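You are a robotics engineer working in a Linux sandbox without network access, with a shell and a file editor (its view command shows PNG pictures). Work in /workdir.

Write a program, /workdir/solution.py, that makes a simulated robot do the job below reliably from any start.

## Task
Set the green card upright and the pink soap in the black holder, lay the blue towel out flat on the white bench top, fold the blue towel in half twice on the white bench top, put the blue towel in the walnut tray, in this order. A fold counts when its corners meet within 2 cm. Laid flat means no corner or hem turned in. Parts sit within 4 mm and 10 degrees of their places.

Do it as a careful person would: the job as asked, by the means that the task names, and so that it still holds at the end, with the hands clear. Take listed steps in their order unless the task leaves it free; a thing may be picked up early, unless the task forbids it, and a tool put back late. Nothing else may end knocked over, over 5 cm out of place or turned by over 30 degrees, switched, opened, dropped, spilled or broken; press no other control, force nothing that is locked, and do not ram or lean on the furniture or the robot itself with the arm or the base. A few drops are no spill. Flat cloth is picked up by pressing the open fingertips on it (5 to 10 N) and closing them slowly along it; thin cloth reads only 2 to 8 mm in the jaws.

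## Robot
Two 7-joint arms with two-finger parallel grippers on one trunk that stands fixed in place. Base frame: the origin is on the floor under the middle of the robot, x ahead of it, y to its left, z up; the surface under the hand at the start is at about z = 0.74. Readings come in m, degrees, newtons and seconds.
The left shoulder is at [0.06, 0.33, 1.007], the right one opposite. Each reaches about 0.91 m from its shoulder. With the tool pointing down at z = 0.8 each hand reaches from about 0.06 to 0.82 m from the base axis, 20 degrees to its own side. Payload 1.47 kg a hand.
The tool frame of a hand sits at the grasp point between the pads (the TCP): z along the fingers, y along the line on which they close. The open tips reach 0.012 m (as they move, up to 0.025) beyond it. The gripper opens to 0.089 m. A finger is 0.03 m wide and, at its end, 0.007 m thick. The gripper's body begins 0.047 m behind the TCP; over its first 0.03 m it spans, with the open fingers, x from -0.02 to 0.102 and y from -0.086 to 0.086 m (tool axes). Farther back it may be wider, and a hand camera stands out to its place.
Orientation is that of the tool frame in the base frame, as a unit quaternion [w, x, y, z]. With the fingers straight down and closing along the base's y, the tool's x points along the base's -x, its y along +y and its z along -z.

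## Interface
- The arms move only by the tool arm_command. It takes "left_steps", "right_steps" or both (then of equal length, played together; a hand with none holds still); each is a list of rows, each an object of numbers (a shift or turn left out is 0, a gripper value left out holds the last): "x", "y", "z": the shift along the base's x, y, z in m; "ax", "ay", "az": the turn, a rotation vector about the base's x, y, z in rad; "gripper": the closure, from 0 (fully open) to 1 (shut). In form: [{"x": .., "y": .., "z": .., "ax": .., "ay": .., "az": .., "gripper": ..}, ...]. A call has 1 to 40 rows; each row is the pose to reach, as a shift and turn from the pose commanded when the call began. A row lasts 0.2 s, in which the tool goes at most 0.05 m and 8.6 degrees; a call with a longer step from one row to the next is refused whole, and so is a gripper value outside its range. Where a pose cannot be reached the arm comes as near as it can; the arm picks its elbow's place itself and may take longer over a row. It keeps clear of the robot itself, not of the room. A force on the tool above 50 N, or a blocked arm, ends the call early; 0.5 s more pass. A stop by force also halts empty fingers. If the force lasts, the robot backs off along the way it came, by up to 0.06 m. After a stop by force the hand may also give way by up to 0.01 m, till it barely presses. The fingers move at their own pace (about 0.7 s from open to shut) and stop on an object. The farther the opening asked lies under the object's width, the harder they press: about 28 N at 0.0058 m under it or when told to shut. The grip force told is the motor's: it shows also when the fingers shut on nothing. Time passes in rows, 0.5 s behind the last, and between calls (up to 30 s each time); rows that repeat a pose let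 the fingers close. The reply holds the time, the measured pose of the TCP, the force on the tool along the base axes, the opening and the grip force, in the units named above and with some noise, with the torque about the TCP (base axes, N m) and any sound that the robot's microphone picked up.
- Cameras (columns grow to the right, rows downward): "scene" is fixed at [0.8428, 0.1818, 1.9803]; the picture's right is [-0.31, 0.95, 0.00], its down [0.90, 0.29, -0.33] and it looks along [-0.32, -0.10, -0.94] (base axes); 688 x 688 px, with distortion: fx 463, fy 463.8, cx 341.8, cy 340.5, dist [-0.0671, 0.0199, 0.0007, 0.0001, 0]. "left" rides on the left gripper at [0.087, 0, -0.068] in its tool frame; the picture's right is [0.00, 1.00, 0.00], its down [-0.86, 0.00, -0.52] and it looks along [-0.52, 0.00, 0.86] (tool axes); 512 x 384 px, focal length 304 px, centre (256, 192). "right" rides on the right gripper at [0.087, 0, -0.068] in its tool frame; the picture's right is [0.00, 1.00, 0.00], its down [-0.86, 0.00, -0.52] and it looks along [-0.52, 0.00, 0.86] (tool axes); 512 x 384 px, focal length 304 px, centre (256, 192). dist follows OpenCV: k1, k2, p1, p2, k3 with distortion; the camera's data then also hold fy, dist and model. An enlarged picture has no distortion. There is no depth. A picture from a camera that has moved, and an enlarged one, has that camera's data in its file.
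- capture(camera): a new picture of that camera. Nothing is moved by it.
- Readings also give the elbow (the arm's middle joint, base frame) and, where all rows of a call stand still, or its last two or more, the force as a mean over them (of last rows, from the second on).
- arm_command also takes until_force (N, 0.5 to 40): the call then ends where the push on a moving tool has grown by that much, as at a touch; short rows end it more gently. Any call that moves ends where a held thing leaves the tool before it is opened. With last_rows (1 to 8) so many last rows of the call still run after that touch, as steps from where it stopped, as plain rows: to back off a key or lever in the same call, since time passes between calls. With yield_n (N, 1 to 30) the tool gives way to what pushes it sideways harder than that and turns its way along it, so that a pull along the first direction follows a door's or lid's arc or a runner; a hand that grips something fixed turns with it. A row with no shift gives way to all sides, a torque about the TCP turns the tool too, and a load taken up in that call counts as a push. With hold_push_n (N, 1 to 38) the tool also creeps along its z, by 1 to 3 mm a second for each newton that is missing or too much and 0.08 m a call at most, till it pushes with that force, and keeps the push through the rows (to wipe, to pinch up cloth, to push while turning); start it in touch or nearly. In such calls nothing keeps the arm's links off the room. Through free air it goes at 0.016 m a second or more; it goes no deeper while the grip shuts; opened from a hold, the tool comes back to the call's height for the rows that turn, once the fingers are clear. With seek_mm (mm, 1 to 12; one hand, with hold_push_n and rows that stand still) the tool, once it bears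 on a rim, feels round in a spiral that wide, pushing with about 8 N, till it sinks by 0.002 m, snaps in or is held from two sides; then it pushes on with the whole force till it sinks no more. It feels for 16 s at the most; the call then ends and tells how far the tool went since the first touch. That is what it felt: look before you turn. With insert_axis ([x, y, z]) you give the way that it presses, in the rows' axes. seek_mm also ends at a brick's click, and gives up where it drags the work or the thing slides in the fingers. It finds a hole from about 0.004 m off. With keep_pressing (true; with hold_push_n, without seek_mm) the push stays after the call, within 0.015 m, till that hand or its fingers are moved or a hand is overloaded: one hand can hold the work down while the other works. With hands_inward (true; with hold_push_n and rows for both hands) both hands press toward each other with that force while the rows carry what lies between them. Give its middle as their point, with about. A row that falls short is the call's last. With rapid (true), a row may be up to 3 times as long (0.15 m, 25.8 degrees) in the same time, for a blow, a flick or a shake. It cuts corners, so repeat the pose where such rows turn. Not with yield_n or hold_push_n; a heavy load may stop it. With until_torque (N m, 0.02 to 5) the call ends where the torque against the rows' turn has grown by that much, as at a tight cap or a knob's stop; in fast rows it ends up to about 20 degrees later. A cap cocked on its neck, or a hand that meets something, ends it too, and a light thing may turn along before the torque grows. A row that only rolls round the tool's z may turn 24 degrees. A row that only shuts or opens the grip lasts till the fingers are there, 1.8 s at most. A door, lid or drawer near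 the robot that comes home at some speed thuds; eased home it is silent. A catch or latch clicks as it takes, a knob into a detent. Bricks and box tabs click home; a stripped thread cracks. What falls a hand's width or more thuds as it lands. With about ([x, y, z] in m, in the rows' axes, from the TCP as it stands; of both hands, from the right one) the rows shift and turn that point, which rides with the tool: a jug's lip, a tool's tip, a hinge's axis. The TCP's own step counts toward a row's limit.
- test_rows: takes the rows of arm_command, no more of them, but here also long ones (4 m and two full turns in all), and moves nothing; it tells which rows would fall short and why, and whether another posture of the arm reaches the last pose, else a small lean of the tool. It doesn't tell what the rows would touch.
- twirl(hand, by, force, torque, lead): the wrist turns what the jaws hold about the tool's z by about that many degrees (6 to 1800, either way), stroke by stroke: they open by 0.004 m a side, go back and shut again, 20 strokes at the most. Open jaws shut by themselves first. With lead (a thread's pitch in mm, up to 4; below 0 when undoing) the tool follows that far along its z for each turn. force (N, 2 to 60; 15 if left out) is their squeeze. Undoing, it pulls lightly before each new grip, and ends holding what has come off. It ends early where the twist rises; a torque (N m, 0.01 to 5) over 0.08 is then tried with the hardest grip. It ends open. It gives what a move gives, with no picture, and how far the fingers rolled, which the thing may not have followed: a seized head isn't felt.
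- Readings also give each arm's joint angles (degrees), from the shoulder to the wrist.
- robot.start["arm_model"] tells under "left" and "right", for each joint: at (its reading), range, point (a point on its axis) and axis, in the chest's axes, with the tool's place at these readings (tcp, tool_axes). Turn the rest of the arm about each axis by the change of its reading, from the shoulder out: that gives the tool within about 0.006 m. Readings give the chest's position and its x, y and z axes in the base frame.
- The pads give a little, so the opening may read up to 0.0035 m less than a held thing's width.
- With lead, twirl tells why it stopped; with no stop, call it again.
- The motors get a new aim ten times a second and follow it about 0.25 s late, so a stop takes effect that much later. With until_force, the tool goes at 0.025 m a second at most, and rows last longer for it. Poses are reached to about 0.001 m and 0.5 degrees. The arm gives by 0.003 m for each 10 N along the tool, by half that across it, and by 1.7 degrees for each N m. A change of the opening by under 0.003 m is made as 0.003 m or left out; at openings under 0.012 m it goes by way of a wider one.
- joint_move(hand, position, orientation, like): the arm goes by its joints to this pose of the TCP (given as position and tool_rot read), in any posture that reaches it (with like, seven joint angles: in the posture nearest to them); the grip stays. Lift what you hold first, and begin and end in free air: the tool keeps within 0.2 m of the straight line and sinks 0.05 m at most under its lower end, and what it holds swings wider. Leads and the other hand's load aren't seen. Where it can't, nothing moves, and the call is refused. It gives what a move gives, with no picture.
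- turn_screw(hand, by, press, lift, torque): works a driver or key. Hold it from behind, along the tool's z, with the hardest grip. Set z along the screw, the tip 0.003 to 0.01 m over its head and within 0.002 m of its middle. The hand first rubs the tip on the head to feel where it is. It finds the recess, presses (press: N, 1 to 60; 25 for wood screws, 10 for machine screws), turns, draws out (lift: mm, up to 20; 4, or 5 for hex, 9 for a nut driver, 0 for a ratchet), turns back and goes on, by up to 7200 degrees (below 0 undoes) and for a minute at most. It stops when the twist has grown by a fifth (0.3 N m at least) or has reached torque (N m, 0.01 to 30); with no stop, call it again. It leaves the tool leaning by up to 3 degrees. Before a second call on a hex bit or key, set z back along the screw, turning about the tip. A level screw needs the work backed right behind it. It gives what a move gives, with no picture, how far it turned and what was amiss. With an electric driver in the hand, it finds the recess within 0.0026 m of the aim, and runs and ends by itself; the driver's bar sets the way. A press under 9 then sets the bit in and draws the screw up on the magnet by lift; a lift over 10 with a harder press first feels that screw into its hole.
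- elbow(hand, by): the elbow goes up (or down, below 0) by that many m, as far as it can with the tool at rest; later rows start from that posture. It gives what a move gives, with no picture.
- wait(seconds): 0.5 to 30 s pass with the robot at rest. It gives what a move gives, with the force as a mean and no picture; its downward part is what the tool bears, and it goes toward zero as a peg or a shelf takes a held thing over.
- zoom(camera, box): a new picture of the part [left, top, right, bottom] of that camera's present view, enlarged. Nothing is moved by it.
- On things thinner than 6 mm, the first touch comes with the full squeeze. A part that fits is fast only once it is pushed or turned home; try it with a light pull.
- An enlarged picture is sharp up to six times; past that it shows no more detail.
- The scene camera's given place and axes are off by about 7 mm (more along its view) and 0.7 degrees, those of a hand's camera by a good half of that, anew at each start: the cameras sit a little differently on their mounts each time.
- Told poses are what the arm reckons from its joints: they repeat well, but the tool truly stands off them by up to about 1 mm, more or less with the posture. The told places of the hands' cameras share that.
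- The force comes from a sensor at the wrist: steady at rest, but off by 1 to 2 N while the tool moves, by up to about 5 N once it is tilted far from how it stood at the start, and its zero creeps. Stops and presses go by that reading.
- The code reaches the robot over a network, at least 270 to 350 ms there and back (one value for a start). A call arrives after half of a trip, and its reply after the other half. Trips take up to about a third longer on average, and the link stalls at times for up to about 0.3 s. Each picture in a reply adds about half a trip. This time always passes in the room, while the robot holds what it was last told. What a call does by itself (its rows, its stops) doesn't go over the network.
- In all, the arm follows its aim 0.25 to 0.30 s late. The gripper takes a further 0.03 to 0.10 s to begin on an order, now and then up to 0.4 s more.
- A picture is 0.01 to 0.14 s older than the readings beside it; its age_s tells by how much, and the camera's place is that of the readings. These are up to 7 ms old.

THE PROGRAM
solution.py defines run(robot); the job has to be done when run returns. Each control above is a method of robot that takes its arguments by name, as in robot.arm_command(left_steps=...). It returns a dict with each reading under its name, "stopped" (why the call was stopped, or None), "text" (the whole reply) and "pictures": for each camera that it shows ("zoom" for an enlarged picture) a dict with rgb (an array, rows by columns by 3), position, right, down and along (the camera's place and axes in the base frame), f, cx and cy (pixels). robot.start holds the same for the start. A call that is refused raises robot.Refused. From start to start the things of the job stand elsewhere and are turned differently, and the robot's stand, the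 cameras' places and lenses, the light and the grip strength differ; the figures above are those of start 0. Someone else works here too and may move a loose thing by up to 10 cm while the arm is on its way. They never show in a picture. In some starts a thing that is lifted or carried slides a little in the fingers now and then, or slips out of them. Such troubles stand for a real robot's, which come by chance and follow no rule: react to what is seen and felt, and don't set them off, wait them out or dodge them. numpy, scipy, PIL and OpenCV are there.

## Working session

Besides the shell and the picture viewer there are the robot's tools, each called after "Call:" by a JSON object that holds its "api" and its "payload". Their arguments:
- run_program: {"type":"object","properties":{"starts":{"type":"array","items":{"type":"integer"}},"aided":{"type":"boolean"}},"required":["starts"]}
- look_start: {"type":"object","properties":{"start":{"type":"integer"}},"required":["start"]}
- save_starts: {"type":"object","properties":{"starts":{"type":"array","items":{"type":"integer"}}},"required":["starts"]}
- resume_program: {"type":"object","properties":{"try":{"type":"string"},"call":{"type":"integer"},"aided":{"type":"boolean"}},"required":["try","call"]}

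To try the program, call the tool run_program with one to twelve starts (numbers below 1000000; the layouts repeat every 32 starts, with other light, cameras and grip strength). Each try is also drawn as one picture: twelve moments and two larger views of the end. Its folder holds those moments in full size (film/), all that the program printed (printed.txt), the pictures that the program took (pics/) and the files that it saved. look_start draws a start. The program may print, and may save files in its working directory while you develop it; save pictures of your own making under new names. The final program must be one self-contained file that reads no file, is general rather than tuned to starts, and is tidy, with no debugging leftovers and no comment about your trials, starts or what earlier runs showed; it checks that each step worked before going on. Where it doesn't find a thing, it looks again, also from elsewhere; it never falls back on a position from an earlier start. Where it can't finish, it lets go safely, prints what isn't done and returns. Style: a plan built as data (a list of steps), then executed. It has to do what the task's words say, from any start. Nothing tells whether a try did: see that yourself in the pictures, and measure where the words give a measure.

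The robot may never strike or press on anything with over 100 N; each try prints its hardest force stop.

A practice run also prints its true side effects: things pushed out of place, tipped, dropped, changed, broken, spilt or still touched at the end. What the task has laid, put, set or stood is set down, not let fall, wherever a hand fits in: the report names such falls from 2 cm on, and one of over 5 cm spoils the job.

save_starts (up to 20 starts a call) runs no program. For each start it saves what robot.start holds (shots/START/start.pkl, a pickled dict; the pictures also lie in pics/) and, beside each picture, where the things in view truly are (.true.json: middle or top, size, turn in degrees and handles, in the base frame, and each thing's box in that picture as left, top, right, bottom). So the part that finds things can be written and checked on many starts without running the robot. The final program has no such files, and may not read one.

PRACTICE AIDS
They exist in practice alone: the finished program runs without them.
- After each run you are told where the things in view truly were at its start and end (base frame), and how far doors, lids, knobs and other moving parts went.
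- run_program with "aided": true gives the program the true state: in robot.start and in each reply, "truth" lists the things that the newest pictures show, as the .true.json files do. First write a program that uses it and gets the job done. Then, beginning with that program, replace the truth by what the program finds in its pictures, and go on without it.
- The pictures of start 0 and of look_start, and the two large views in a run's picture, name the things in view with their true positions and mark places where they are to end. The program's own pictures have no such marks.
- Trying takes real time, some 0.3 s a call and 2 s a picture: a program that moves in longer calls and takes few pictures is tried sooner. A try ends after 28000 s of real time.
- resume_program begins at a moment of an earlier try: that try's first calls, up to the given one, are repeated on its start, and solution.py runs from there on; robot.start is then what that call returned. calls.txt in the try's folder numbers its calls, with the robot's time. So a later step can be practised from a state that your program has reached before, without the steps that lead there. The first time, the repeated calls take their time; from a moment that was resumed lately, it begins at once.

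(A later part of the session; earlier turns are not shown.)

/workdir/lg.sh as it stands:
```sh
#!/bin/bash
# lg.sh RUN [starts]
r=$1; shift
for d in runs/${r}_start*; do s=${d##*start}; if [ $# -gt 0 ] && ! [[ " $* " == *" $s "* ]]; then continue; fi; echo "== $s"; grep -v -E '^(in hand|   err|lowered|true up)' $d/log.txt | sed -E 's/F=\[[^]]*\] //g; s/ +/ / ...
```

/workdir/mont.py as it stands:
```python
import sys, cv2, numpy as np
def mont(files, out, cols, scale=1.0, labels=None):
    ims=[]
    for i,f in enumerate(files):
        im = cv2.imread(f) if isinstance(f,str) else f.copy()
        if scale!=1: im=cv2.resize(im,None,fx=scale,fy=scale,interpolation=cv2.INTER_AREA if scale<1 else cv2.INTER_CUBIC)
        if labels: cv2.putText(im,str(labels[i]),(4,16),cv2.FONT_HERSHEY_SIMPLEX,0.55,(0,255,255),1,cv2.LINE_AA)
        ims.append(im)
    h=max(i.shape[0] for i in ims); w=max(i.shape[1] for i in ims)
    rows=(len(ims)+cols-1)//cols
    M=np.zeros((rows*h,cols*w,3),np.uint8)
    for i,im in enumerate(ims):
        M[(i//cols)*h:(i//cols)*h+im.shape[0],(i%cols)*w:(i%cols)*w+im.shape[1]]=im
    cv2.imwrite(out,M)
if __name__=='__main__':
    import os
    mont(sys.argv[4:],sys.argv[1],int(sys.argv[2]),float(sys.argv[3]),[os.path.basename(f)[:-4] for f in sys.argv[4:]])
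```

```bash
cd /workdir && ls && wc -l src/*.py && cat src/k_plan.py && cat solution.py
```

```text
build.py
chk.py
dev.py
e1.py
e2.py
e3.py
e4.py
ed.py
ev.sh
ex.sh
final.py
lay.py
lg.sh
lg2.sh
mont.py
pc.py
pics
runs
sheet.py
shots
solution.py
src
src_v1
src_v2
src_v3
src_v4
src_v5
start0
t1.py
t10.py
t11.py
t12.py
t13.py
t14.py
t15.py
t2.py
t20.py
t21.py
t22.py
t23.py
t24.py
t25.py
t26.py
t27.py
t28.py
t3.py
t30.py
t31.py
t32.py
t33.py
t4.py
t40.py
t41.py
t42.py
t43.py
t44.py
t45.py
t46.py
t5.py
t50.py
t51.py
t52.py
t53.py
t54.py
t6.py
t60.py
t61.py
t62.py
t7.py
t8.py
t9.py
v
variant
   157 src/a_base.py
   238 src/b_rig.py
   208 src/c_view.py
   211 src/d_shape.py
   122 src/e_outline.py
   192 src/f_station.py
   265 src/g_parts.py
   351 src/h_cloth.py
   224 src/i_flat.py
   345 src/j_fold.py
    70 src/k_plan.py
  2383 total


# ---------------------------------------------------------------- the plan

PATIENCE = 3000.0   # the seconds after which the work is not begun anew


class Step(NamedTuple):
    words: str
    act: Callable
    check: Callable
    tries: int
    builds_on_last: bool = False
    lasts: Callable = None


def plan(fitter, spreader, folder):
    return [Step("get ready", fitter.station.prepare, fitter.station.ready, 3),
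            Step("set the green card upright in the black holder", partial(fitter.place, CARD_PART),
                 partial(fitter.seated, CARD_PART), 10, lasts=partial(fitter.in_holder, CARD_PART)),
            Step("set the pink soap in the black holder", partial(fitter.place, SOAP_PART),
                 partial(fitter.seated, SOAP_PART), 10, lasts=partial(fitter.in_holder, SOAP_PART)),
            Step("lay the blue towel out flat", spreader.spread, spreader.lies_flat, 40),
            Step("fold the blue towel in half", folder.first_fold, folder.folded_once, 12, builds_on_last=True),
            Step("fold the blue towel in half again", folder.second_fold, folder.folded_twice, 10, builds_on_last=True),
            Step("put the blue towel in the walnut tray", folder.put_away, folder.in_tray, 6, builds_on_last=True)]


def attempt(action):
    """What an action returns, or None where it went wrong."""
    try:
        return action()
    except Exception as trouble:
        log('TROUBLE', trouble if isinstance(trouble, Trouble) else traceback.format_exc())  # DEV
        print("trouble:", trouble)
        return None


def execute(steps, station, cloth):
    """Works through the steps, going back as far as a failure has undone them. Returns those that are left."""
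    index, tries = 0, [0] * len(steps)
    index = dev_begin(station, cloth)  # DEV
    while index < len(steps) and tries[index] < steps[index].tries:
        step = steps[index]
        if station.rig.state["clock"] > PATIENCE and not step.builds_on_last:
            break
        tries[index] += 1
        dev_step(station, cloth, index, step)  # DEV
        attempt(step.act)
        attempt(cloth.put_down)
        attempt(station.survey)
        if attempt(step.check):
            index += 1
        else:
            log('FAILED', step.words)  # DEV
            while steps[index].builds_on_last and not attempt(steps[index - 1].check):
                index -= 1
        index = next((i for i, done in enumerate(steps[:index]) if done.lasts and not attempt(done.lasts)), index)
    return steps[index:]


def run(robot):
    station = Station(robot)
    fitter, cloth = Fitter(station), Cloth(station)
    left = execute(plan(fitter, Spreader(cloth), Folder(cloth)), station, cloth)
    for action in (fitter.put_back, cloth.put_down, station.park):
        attempt(action)
    dev_end(station, cloth, left)  # DEV
    for step in left:
        print("not done:", step.words)
exec(open('/workdir/dev.py').read())
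MAXT=950; MAXBACK=2
```

```bash
cd /workdir && cat src/g_parts.py
```

```text
# ---------------------------------------------------------------- the card and the soap

class Part:
    """A thing that goes into the holder, and how it is handled."""

    def __init__(self, shape, seat, sink, leeway, grasp_height, turns, spare, slant):
        self.shape, self.seat, self.sink, self.leeway = shape, seat, sink, leeway
        self.grasp_height, self.turns, self.spare, self.slant = grasp_height, turns, spare, slant

    def width(self, turn_by):
        return self.shape.size[0 if turn_by % 180 else 1]


CARD_PART = Part(CARD, Holder.SLOT, sink=0.014, leeway=(0.0025, 0.004, 0.005), grasp_height=0.039,
                 turns=(0, 180), spare=0.02, slant=4.5)
SOAP_PART = Part(SOAP, Holder.RECESS, sink=0.0055, leeway=(0.004, 0.008, 0.006), grasp_height=0.0035,
                 turns=(90, 270, 0, 180), spare=0.013, slant=30.0)


class Fitter:
    """Sets parts into the holder."""

    def __init__(self, station):
        self.station, self.rig, self.eyes = station, station.rig, station.eyes
        self.trued, self.depth_error = {}, 0.0
        self.taken_from, self.off_middle = None, 0.0

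    def choose_hand(self, part):
        if self.station.held:
            return next(iter(self.station.held))
        places = [self.station.where(shape).outward(UP * part.grasp_height) for shape in (part.shape, HOLDER)]
        return min(HANDS, key=lambda h: max(self.rig.chain[h].overreach(place, np.zeros(2)) for place in places))

    def awkwardness(self, hand, pose, opening, obstacles):
        roll = abs(self.rig.roll(hand, pose))
        return roll / 180 + 5 * (roll > 170) + 1000 * max(0.0, 0.006 - pose.clearance(obstacles, opening))

    def grasp(self, hand, part, frame):
        """The best pose in which to take a part, and by how much it is turned against the part."""
        obstacles = self.station.obstacles([part.shape]) if part.shape is SOAP else []
        options = []
        for turn_by in part.turns:
            opening = part.width(turn_by) + part.spare
            pose = Pose(frame.outward(UP * part.grasp_height), frame.yaw + turn_by, opening=opening)
            line = direction(pose.heading)
            slant = np.clip(self.rig.leaning(hand, pose).lean @ across(line), -part.slant, part.slant)
            pose = self.rig.leaning(hand, pose.but(lean=slant * across(line), opening=opening), line)
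            uneven = opening * abs(pose.axes[2, 1])
            cost = self.awkwardness(hand, pose, opening, obstacles) + 2 * (turn_by not in part.turns[:2]) + 500 * uneven
            options.append((cost, turn_by, pose.but(UP * max(0.0, uneven / 2 - 0.003), opening=opening)))
        return min(options, key=lambda option: option[:2])[1:]

    def take(self, hand, part, lift=0.03):
        """Grips and lifts a part. Returns whether this grasp will do for setting it in."""
        def hover(frame):
            height = max(frame.origin[2] + part.shape.size[2] + 0.03, TOP + 0.09)
            return self.grasp(hand, part, frame)[1].but(z=height, opening=0.075)

        frame = self.station.home_in(hand, part.shape, hover)
        (turn_by, pose), unloaded = self.grasp(hand, part, frame), self.rig.force(hand)[2]
        above = pose.but(z=frame.origin[2] + part.shape.size[2] + 0.008, opening=pose.opening)
        self.rig.go({hand: self.rig.route(hand, above.but(z=self.rig.position(hand)[2], opening=pose.opening), 0) + [above]}, 0.12)
        if self.rig.move({hand: [pose]}, 0.025, until_force=6):
            raise Trouble(f"the fingers met something beside the {part.shape.name}")
        self.rig.play({hand: [pose.but(opening=part.width(turn_by) + gap) for gap in (0.009, 0.005)]
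                       + [pose.but(opening=max(0.0, part.width(turn_by) - 0.008))] * 3})
        upright = Pose(UP * (pose.position[2] - frame.origin[2]), turn_by,
                       (pose.lean @ direction(pose.heading)) * direction(turn_by))
        self.station.held[hand], self.depth_error = (part.shape, upright.tool.inverse()), 0.0
        self.taken_from = part, frame
        self.measure_grip(hand, part)
        if part.shape is SOAP:
            self.depth_error = self.station.held[hand][1].origin[2] - upright.tool.inverse().origin[2]
            self.station.held[hand] = part.shape, upright.tool.inverse()
        self.rig.go({hand: [pose.but(UP * min(lift, 0.016))] + [self.rig.leaning(hand, pose.but(UP * lift))] * 3}, 0.06)
        log('  load', part.shape.name, round(unloaded - self.rig.force(hand)[2], 1), 'lean', pose.lean.round(), hand)  # DEV
        if unloaded - self.rig.force(hand)[2] > 1.5 and part.shape is CARD:
            self.press(hand, pose, 3.5)
            self.release(hand, part, frame)
            raise Trouble("the card does not come free of what it stands in")
        del self.station.things[part.shape]
        return turn_by in part.turns[:2]

    def lose(self, hand, part):
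        """Opens the empty fingers and takes them up."""
        del self.station.held[hand]
        self.station.things.pop(part.shape, None)
        self.rig.grip({hand: part.width(0) + part.spare})
        self.rig.rise([hand], TOP + 0.11)
        raise Trouble(f"the {part.shape.name} is not in the hand")

    def measure_grip(self, hand, part):
        """Sees anew how a part sits between the fingers."""
        if self.rig.opening(hand) < min(part.shape.size[:2]) - 0.005:
            self.lose(hand, part)
        tool = self.rig.tool(hand)
        expected = tool @ self.station.held[hand][1]
        view = self.eyes.look(hand, part.shape.corners(expected, 0.012))
        if part.shape is SOAP:
            view.clear[:] = 1
        frame, share = part.shape.fit(view, expected, part.shape.colour(view), (0.004, 0.004, 0.002, 0.02, 0.02, 0.005))
        log('in hand', share, (tool.inverse() @ frame).origin * 1000, np.degrees(turn_vector(expected.axes.T @ frame.axes)))  # DEV
        if not np.any(part.shape.colour(view) > 0.5):
            self.lose(hand, part)
        if share < 0.3:
            raise Trouble(f"the {part.shape.name} does not sit well in the hand")
        self.station.held[hand] = part.shape, Frame(-UP * self.depth_error, np.eye(3)) @ tool.inverse() @ frame

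    def holding_at(self, hand, frame):
        """The pose of the hand that puts the held part there."""
        return Pose.of(frame @ self.station.held[hand][1].inverse())

    def seat(self, hand, part, holder):
        """The held part's frame in its seat, the way round that suits the hand."""
        def cost(frame):
            pose = self.holding_at(hand, frame)
            return self.awkwardness(hand, pose, 0.0, []) + 2 * (part.shape is SOAP and direction(pose.heading) @ holder.axes[:2, 1] > 0)

        return min((holder @ Frame.level(part.seat, yaw) for yaw in (0, 180)), key=cost)

    def press(self, hand, pose, force):
        """Goes slowly to just under a pose, or till the push has grown by that force. Returns how far above the pose it ends."""
        self.rig.move({hand: [pose.but(UP * -0.002)]}, 0.008, until_force=force)
        log('lowered', force, (self.rig.position(hand) - pose.position) * 1000, self.rig.force(hand), str(self.rig.state['stopped'])[:20])  # DEV
        return self.rig.position(hand)[2] - pose.position[2]

    def lower(self, hand, pose, height):
        """Lowers a held part, gently from that height above a pose on. Returns how far above the pose it ends."""
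        now, start = self.rig.pose(hand), pose.but(UP * height)
        top = max(now.position[2], start.position[2])
        self.rig.go({hand: [now.but(z=top), start.but(z=top), start, start]}, 0.08)
        self.rig.go({hand: [start]})
        return self.press(hand, pose, 3.5)

    def insert_card(self, hand, seat):
        """Feels for the slot with one corner of the tilted card, then rights the card into it. Returns whether it went home."""
        def pose(end, y, z, tilt=8.0):
            corner = np.array([end * CARD.size[0] / 2, 0.0, 0.0])
            pivot = Frame(corner + (0.0, y, z), turn((0.0, math.radians(end * tilt), 0.0)))
            return self.holding_at(hand, seat @ pivot @ Frame.level(-corner, 0))

        def strain(end):
            return self.rig.chain[hand].overreach(pose(end, 0.0, 0.0).position, pose(end, 0.0, 0.0).lean)

        near, sink = np.sign(self.station.held[hand][1].axes[0, 0]), CARD_PART.sink
        end = min((near, -near), key=strain)
        rim = sink + self.lower(hand, pose(end, 0.005, sink - 0.002), 0.02) - 0.002
        for y in 0.0008 * np.array([0, 1, -1, 2, -2, 3, -3, 4, -4]):
            if self.lower(hand, pose(end, y, rim - 0.005), 0.008) < 0.001:
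                return any(self.press(hand, pose(end, y, rim - sink, 0.0), force) < 0.003 for force in (3.5, 9.0))
        return False

    def insert_soap(self, hand, seat):
        """Tries round the seat; where the soap's rounded edge is already past the rim, a push takes it home. Returns whether."""
        for offset in [(0, 0), (1, 0), (-1, 0), (0, 1), (0, -1), (1, 1), (-1, -1), (1, -1), (-1, 1)]:
            pose = self.holding_at(hand, seat @ Frame.level(at_height(offset, 0.0) * 0.0016, 0))
            left = self.lower(hand, pose, SOAP_PART.sink + 0.004)
            if left < 0.002 or left < SOAP_PART.sink and self.press(hand, pose, 10.0) < 0.003:
                return True
        return False

    def release(self, hand, part, frame):
        pose, width = self.rig.pose(hand), self.rig.opening(hand)
        self.rig.play({hand: [pose.but(opening=width + share * part.spare) for share in (0.3, 0.6, 1.0, 1.0)]})
        del self.station.held[hand]
        self.station.things[part.shape] = frame
        self.rig.go({hand: [self.rig.leaning(hand, pose.but(z=TOP + 0.11))]}, 0.12)

    def set_down(self, hand, part, frame):
        pose = self.holding_at(hand, frame)
        self.rig.travel({hand: pose.but(UP * 0.03)}, TOP + 0.13)
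        self.lower(hand, pose, part.sink + 0.001)
        self.release(hand, part, frame)

    def set_aside(self, hand, part):
        """Puts a held part down where the hand can take it from any side."""
        yaw = (self.rig.tool(hand) @ self.station.held[hand][1]).yaw
        self.set_down(hand, part, Frame.level(at_height(self.station.free_spots(hand, 0.1)[0], TOP), yaw))

    def put_back(self):
        """Returns a part that is still in a hand to where it was taken."""
        for hand in list(self.station.held):
            self.set_down(hand, *self.taken_from)

    def true_up(self, hand):
        """Corrects the hand camera's distance from the fingertips by what two opposite views of the holder disagree in."""
        line = unit(Eyes.FINGERTIPS.mean(0) - self.eyes.mount[hand].origin)
        for _ in range(3):
            places, drifts = [], []
            for roll in (-80, 80) if self.rig.roll(hand, self.rig.pose(hand)) < 0 else (80, -80):
                def hover(at):
                    heading = self.rig.chain[hand].azimuth(at.origin) + roll
                    return self.rig.leaning(hand, Pose(at_height(at.origin, TOP + 0.11), heading, opening=MAX_OPENING))

                places.append(self.station.home_in(hand, HOLDER, hover).outward(Holder.RECESS))
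                ray, shift = places[-1] - self.station.last_view.position, self.rig.tool(hand).axes @ line
                drifts.append(shift - ray * shift[2] / ray[2])
            gap, drift = places[1] - places[0], drifts[0] - drifts[1]
            distance = gap @ drift / (drift @ drift)
            log('true up', distance * 1000, (distance * drift - gap) * 1000)  # DEV
            if abs(distance) < 0.012 and np.linalg.norm(distance * drift - gap) < 0.004:
                self.eyes.offset[hand] = self.eyes.offset[hand] + distance * line
                self.trued[hand] = distance
                return

    def slide_card(self, hand):
        """Shifts the card along the slot by as much as it was seen to be off."""
        seat = self.station.things[HOLDER] @ Frame.level(Holder.SLOT, 0)
        error, self.off_middle = self.off_middle * seat.axes[:, 0], 0.0
        self.take(hand, CARD_PART, lift=0.004)
        self.lower(hand, self.rig.pose(hand).but(-error - UP * 0.004), 0.004)
        self.release(hand, CARD_PART, seat)

    def place(self, part):
        if any(load is not part.shape for load, _ in self.station.held.values()):
            self.put_back()
        hand = self.choose_hand(part)
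        if hand not in self.station.held:
            if hand not in self.trued:
                self.true_up(hand)
            if part.shape is CARD and self.in_holder(part):
                return self.slide_card(hand)
            if not self.take(hand, part):
                self.set_aside(hand, part)
                self.take(hand, part)
        insert = self.insert_card if part.shape is CARD else self.insert_soap
        for _ in range(2):
            holder = self.station.home_in(hand, HOLDER, lambda at: self.holding_at(hand, self.seat(hand, part, at)).but(z=TOP + 0.1))
            self.measure_grip(hand, part)
            dev_parts(self, hand, part, holder)  # DEV
            seat = self.seat(hand, part, holder)
            if insert(hand, seat):
                return self.release(hand, part, seat)
            self.rig.go({hand: [self.rig.pose(hand).but(z=TOP + 0.1)]}, 0.08)
        raise Trouble(f"the {part.shape.name} does not go into the holder")

    def in_holder(self, part):
        return self.station.level(part.shape) == TOP + part.seat[2]

    def seated(self, part):
        """Whether a hand's camera shows the part in its seat."""
        station, hand = self.station, self.choose_hand(part)
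        if station.held or not self.in_holder(part):
            return False

        def hover(holder):
            poses = [Pose(at_height(holder.outward(part.seat), TOP + 0.125), holder.yaw + turn_by, opening=MAX_OPENING)
                     for turn_by in (-90, -65, -115)]
            return self.rig.leaning(hand, next(p for p in poses if abs(self.rig.roll(hand, p)) < 168))

        seat = station.home_in(hand, HOLDER, hover) @ Frame.level(part.seat, 0)
        view = self.eyes.look(hand, part.shape.corners(seat, 0.02))
        shape, play = (SLOTTED_CARD, 0.02) if part.shape is CARD else (SUNK_SOAP, 0.003)
        frame, share = shape.fit(view, seat, shape.colour(view), (0.01, 0.003, 0.002, play, 0.03, 0.1))
        middle = seat.inward(frame.outward(UP * shape.bounds[1, 2] / 2)) - UP * shape.bounds[1, 2] / 2
        middle[2] += 0.8 * self.trued.get(hand, 0.0)   # that correction holds for places, not for heights
        log('seated', part.shape.name, share, middle * 1000, frame.tilt, wrap(frame.yaw - seat.yaw))  # DEV
        if share < 0.5:
            del station.things[part.shape]
            return False
        station.things[part.shape] = Frame.level(at_height(frame.origin, seat.origin[2]), frame.yaw)
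        self.off_middle = middle[0]
        return np.all(np.abs(middle) < part.leeway) and frame.tilt < 7.5 and abs(wrap(frame.yaw - seat.yaw)) < 7
```

```bash
cd /workdir && W=200 ./lg.sh 139 174 | sed -n 1,110p
```

```text
== 174
[0 rt0] CK 0 STEP 0 get ready
 survey {'card': [738, 290], 'tray': [672, -339], 'lder': [531, 197], 'soap': [575, 377]}
 survey {'card': [738, 290], 'tray': [672, -339], 'lder': [531, 197], 'soap': [575, 377]}
[22 rt20] CK 13 STEP 1 set the green card upright in the 
 load green card 2.2 lean [0. 0.] left
TROUBLE the card does not come free of what it stands in
 survey {'card': [750, 294], 'tray': [683, -334], 'lder': [542, 202], 'soap': [586, 382]}
FAILED set the green card upright in the black holder
[66 rt56] CK 32 STEP 1 set the green card upright in the 
 load green card 1.6 lean [0. 0.] left
TROUBLE the card does not come free of what it stands in
 survey {'card': [752, 292], 'tray': [683, -334], 'lder': [542, 202], 'soap': [586, 382]}
FAILED set the green card upright in the black holder
[94 rt80] CK 45 STEP 1 set the green card upright in the 
 load green card 0.1 lean [0. 0.] left
 survey {'tray': [683, -334], 'card': [523, 229], 'lder': [542, 202], 'soap': [586, 382]}
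seated green card 1.0 [ 1.4847 -0.7127 -0.3641] 1.291298353529868 -0.17820087386019168
[142 rt122] CK 70 STEP 2 set the pink soap in the black hol
TROUBLE the pink soap does not sit well in the hand
 survey {'tray': [683, -334], 'card': [523, 229], 'lder': [542, 202]}
FAILED set the pink soap in the black holder
[158 rt143] CK 79 STEP 2 set the pink soap in the black hol
TROUBLE the pink soap does not sit well in the hand
 survey {'tray': [683, -334], 'card': [523, 229], 'lder': [542, 202]}
FAILED set the pink soap in the black holder
[168 rt152] CK 85 STEP 2 set the pink soap in the black hol
TROUBLE the pink soap does not sit well in the hand
 survey {'tray': [682, -334], 'card': [522, 230], 'lder': [541, 203]}
FAILED set the pink soap in the black holder
[180 rt162] CK 91 STEP 2 set the pink soap in the black hol
TROUBLE the pink soap is not in the hand
 survey {'tray': [682, -334], 'card': [522, 229], 'lder': [541, 202], 'soap': [516, 389]}
FAILED set the pink soap in the black holder
[193 rt173] CK 99 STEP 2 set the pink soap in the black hol
 load pink soap 0.5 lean [0. 0.] left
TROUBLE stopped in row 6 (left hand): the held thing left the tool
 survey {'tray': [682, -334], 'card': [522, 229], 'lder': [541, 203], 'soap': [528, 326]}
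FAILED set the pink soap in the black holder
[213 rt191] CK 110 STEP 2 set the pink soap in the black hol
 load pink soap 0.5 lean [ 0. -0.] left
TROUBLE stopped in row 6 (left hand): the held thing left the tool
 survey {'tray': [682, -334], 'card': [522, 230], 'lder': [541, 203], 'soap': [504, 282]}
FAILED set the pink soap in the black holder
[233 rt211] CK 121 STEP 2 set the pink soap in the black hol
 load pink soap 0.7 lean [ 0. -0.] left
TROUBLE stopped in row 4 (left hand): the held thing left the tool
 survey {'tray': [682, -334], 'card': [522, 230], 'lder': [541, 203], 'soap': [506, 292]}
FAILED set the pink soap in the black holder
[253 rt228] CK 132 STEP 2 set the pink soap in the black hol
 load pink soap -0.1 lean [ 0. -0.] left
TROUBLE stopped in row 6 (left hand): the held thing left the tool
 survey {'tray': [682, -334], 'card': [522, 230], 'lder': [541, 203], 'soap': [516, 278]}
FAILED set the pink soap in the black holder
[274 rt246] CK 143 STEP 2 set the pink soap in the black hol
TROUBLE the pink soap is not in the hand
 survey {'tray': [682, -334], 'card': [522, 230], 'lder': [541, 202]}
FAILED set the pink soap in the black holder
[332 rt316] CK 179 STEP 2 set the pink soap in the black hol
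 load pink soap 0.2 lean [0. 0.] left
 survey {'soap': [553, 189], 'tray': [682, -334], 'card': [522, 230], 'lder': [541, 203]}
seated pink soap 1.0 [ 0.8789 -4.4752 0.5571] 0.04992535382477066 -0.3672844498219945
[390 rt364] CK 208 STEP 3 lay the blue towel out flat
 flat site 0.41 [ 0.62 -0.03] 0
 tray gap 0.017504580878677168
 again walnut tray [-0. -1. 0.] False
 survey {'soap': [553, 188], 'tray': [675, -369], 'card': [522, 229], 'lder': [542, 202]}
 flat site 0.35 [ 0.62 -0.04] 0
[415 rt389] look 220 area 0.26 open 0.26 | 0.9 #0 d84 | 1.8 #2 d1 | 2.0 #1 d8
 pair 21.7 0.26
 pair 39.6 0.26
 pair 50.4 0.26
 pair 62.2 0.19
 close 222 right doubt 0.5 moved [ 2. -0.] #0 d83.0
[430.3 rt405] pinched lean [0] l: p=[0.3 0.518 1. ] o=0.0405 r: p=[ 0.485 -0.028 0.746] o=0.0088
 HELD r #3 d70 o7.7
[444 rt439] look 230 area 0.33 open 0.35 | 0.1 #0 d2 | 0.1 #1 d56 | 0.7 #2 d75 | 3.3 #3 d76
 TRAIL 230 second r #3 open 0.35 q3 11 D r0.20 z10 in 5 dbt 5.6 | B r0.24 z 7 in 0 dbt 0.1 | C r0.33 z 3 in 15 - 
 second 2.9 [ 3. 2.9 7. 73.7 5.1 7.6]
 close 233 left doubt 0.2 moved [1. 1.] #0 d1.4
[464.3 rt482] pinched lean [0] l: p=[ 0.544 -0.1 0.745] o=0.0064 r: p=[ 0.387 -0.284 0.781] o=0.0059
 HELD r #3 d62 o5.9 l #0 d27 o6.4
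[474.3 rt507] stretched 0.260 stopped in row 6 (left hand): the force on the tool changed by as much l: p=[0.327 0.087 1.2 ] o=0.0064 r: p=[ 0.328 -0.172 1.2 ] o=0.0064
 survey {'soap': [551, 191], 'tray': [672, -366], 'card': [519, 232], 'lder': [539, 205]}
[492 rt538] look 248 area 0.59 open 0.59 | 0.1 #1 d4 | 0.4 #2 d93
 flat? [ 24. -163. -5. -203. -129. -136.] 0.985 1.008
[492 rt538] TRUE top-base L,R [[33, -234], [-5, -231]] z [3, 3, 8, 13] open 0.59
FAILED lay the blue towel out flat
[492 rt538] CK 248 STEP 3 lay the blue towel out flat
 flat site 0.35 [ 0.62 -0.04] 0
 tray gap 0.03255863080149085
[492 rt541] look 249 area 0.59 open 0.59 | 0.1 #1 d3 | 0.4 #2 d93
 pair 5.3 0.32
 close 251 left doubt 0.1 moved [ 3. -2.] #1 d0.9
 close 252 right doubt 0.0 moved [-1. -3.] #2 d96.2
[507.9 rt557] pinched lean [0, 0] l: p=[0.653 0.105 0.743] o=0.0048 r: p=[ 0.616 -0.169 0.746] o=0.0084
 HELD l #1 d17 o4.4 r #2 d75 o8.4
[518.9 rt587] stretched 0.286 stopped in row 5 (right hand): the force on the tool changed by as muc l: p=[0.328 0.1 1.2 ] o=0.0044 r: p=[ 0.328 -0.186 1.2 ] o=0.0084
 wide left None {'left': (np.float64(0.7), [0.64, -0.08], 40), 'right': (np.float64(1.8), [0.57, -0.04], -170)}
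[535 rt623] look 265 area 0.66 open 0.68 | 0.0 #0 d2 | 0.9 #3 d103 | 4.4 #2 d115
 TRAIL 265 second l #1 open 0.68 q3 21 D r0.26 z 3 in 0 dbt 0.0 | B r0.19 z10 in 35 - | C r0.34 z14 in 1 dbt 8.3
 second 1.1 [ 2.6 1.1 149.1 18. ]
 close 267 right doubt 0.0 moved [2. 0.] #0 d0.7
[546.3 rt646] pinched lean [0] l: p=[0.648 0.107 0.757] o=0.0044 r: p=[ 0.479 -0.053 0.743] o=0.0053
 HELD l #1 d16 o4.4 r #0 d20 o4.8
[556.7 rt671] stretched 0.223 stopped in row 3 (right hand): the force on the tool changed by as muc l: p=[0.327 0.069 1.2 ] o=0.0044 r: p=[ 0.327 -0.154 1.2 ] o=0.0048
 turned left
 survey {'soap': [551, 191], 'tray': [672, -366], 'card': [519, 232], 'lder': [539, 205]}
[574 rt710] look 281 area 0.75 open 0.74 | 0.0 #3 d1 | 0.0 #0 d3 | 3.2 #2 d3
 flat? [-79. 8. -71. -71. -78. -57.] 0.985 1.134
```

```bash
cd /workdir && ls runs/139_start174/pics | head -120 | tr '\n' ' '; sed -n 68,145p runs/139_start174/calls.txt | cut -c1-220
```

```text
000_left.json 000_left.png 000_right.json 000_right.png 000_scene.json 000_scene.png 004_scene.json 004_scene.png 005_zoom.json 005_zoom.png 006_zoom.json 006_zoom.png 008_left.json 008_left.png 013_right.json 013_right.png 015_zoom.json 015_zoom.png 016_zoom.json 016_zoom.png 019_zoom.json 019_zoom.png 021_zoom.json 021_zoom.png 024_zoom.json 024_zoom.png 027_zoom.json 027_zoom.png 032_zoom.json 032_zoom.png 040_zoom.json 040_zoom.png 041_zoom.json 041_zoom.png 044_zoom.json 044_zoom.png 049_zoom.json 049_zoom.png 058_zoom.json 058_zoom.png 059_zoom.json 059_zoom.png 062_zoom.json 062_zoom.png 067_zoom.json 067_zoom.png 071_zoom.json 071_zoom.png 072_zoom.json 072_zoom.png 085_zoom.json 085_zoom.png 086_zoom.json 086_zoom.png 089_zoom.json 089_zoom.png 090_zoom.json 090_zoom.png 093_zoom.json 093_zoom.png 097_zoom.json 097_zoom.png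 100_zoom.json 100_zoom.png 101_zoom.json 101_zoom.png 103_zoom.json 103_zoom.png 104_zoom.json 104_zoom.png 107_zoom.json 107_zoom.png 108_zoom.json 108_zoom.png 110_zoom.json 110_zoom.png 111_zoom.json 111_zoom.png 114_zoom.json 114_zoom.png 115_zoom.json 115_zoom.png 117_zoom.json 117_zoom.png 118_zoom.json 118_zoom.png 123_zoom.json 123_zoom.png 124_zoom.json 124_zoom.png 126_zoom.json 126_zoom.png 131_zoom.json 131_zoom.png 136_zoom.json 136_zoom.png 137_zoom.json 137_zoom.png 139_zoom.json 139_zoom.png 144_zoom.json 144_zoom.png 148_zoom.json 148_zoom.png 149_zoom.json 149_zoom.png 152_zoom.json 152_zoom.png 156_zoom.json 156_zoom.png 161_zoom.json 161_zoom.png 162_zoom.json 162_zoom.png 164_zoom.json 164_zoom.png 168_zoom.json 168_zoom.png 173_zoom.json 173_zoom.png 68 142.2 s arm_command
69 142.5 s zoom
70 143.3 s zoom
71 146.0 s arm_command
72 146.4 s zoom
73 148.8 s arm_command
74 150.7 s arm_command
75 152.9 s arm_command
76 153.3 s zoom
77 157.7 s arm_command
78 158.1 s zoom
79 158.8 s zoom
80 163.3 s arm_command
81 163.7 s zoom
82 164.6 s zoom
83 168.2 s arm_command
84 168.6 s zoom
85 169.4 s zoom
86 174.4 s arm_command
87 174.7 s zoom
88 175.5 s zoom
89 179.9 s arm_command
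90 180.2 s zoom
91 181.0 s zoom
92 186.1 s arm_command
93 186.4 s zoom
94 187.2 s zoom
95 188.4 s arm_command
96 189.5 s arm_command
97 193.0 s arm_command
98 193.4 s zoom
99 194.1 s zoom
100 198.0 s arm_command
101 198.3 s zoom
102 200.6 s arm_command
103 202.5 s arm_command
104 204.8 s arm_command
105 205.2 s zoom
106 207.5 s arm_command
107 209.5 s arm_command
108 212.8 s arm_command
109 213.1 s zoom
110 213.9 s zoom
111 218.5 s arm_command
112 218.9 s zoom
113 221.2 s arm_command
114 223.1 s arm_command
115 225.3 s arm_command
116 225.7 s zoom
117 228.0 s arm_command
118 229.9 s arm_command
119 233.2 s arm_command
120 233.6 s zoom
121 234.5 s zoom
122 238.8 s arm_command
123 239.2 s zoom
124 241.5 s arm_command
125 243.4 s arm_command
126 245.5 s arm_command
127 245.9 s zoom
128 248.2 s arm_command
129 249.7 s arm_command
130 253.3 s arm_command
131 253.7 s zoom
132 254.4 s zoom
133 258.9 s arm_command
134 259.3 s zoom
135 261.6 s arm_command
136 263.5 s arm_command
137 265.8 s arm_command
138 266.1 s zoom
139 268.4 s arm_command
140 270.3 s arm_command
141 273.5 s arm_command
142 273.9 s zoom
143 274.6 s zoom
144 278.5 s arm_command
145 278.8 s zoom
```

```bash
cd /workdir && cat pc.py && python3 pc.py 260 5 139_174:85-137
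```

```text
# pc.py H COLS run:first-last ...  -> sheet of the pictures made by those calls
import sys,glob
from mont import *
a=sys.argv[1:]; H=int(a.pop(0)); cols=int(a.pop(0)); ims=[]; names=[]
for spec in a:
    run,rs=spec.split(':'); d=glob.glob('runs/'+run.replace('_','_start'))[0]
    calls=[int(l.split()[0]) for l in open(d+'/calls.txt') if l.split()[-1] in('zoom','capture')]
    fs=[f for f in sorted(glob.glob(d+'/pics/*.png'),key=lambda f:int(f.split('/')[-1].split('_')[0])) if '/000_' not in f]
    calls=calls[len(calls)-len(fs):] if len(fs)<len(calls) else calls
    for r in rs.split(','):
        lo,hi=(list(map(int,r.split('-')))*2)[:2]
        for c,f in zip(calls,fs):
            if lo<=c<=hi: ims.append(cv2.imread(f)); names.append(f'{run}:{c}')
    print(run,len(calls),len(fs))
ims=[cv2.resize(i,(int(i.shape[1]*H/i.shape[0]),H),interpolation=cv2.INTER_AREA) for i in ims]
mont(ims,'v/a.png',cols,1,names)
139_174 170 170
```

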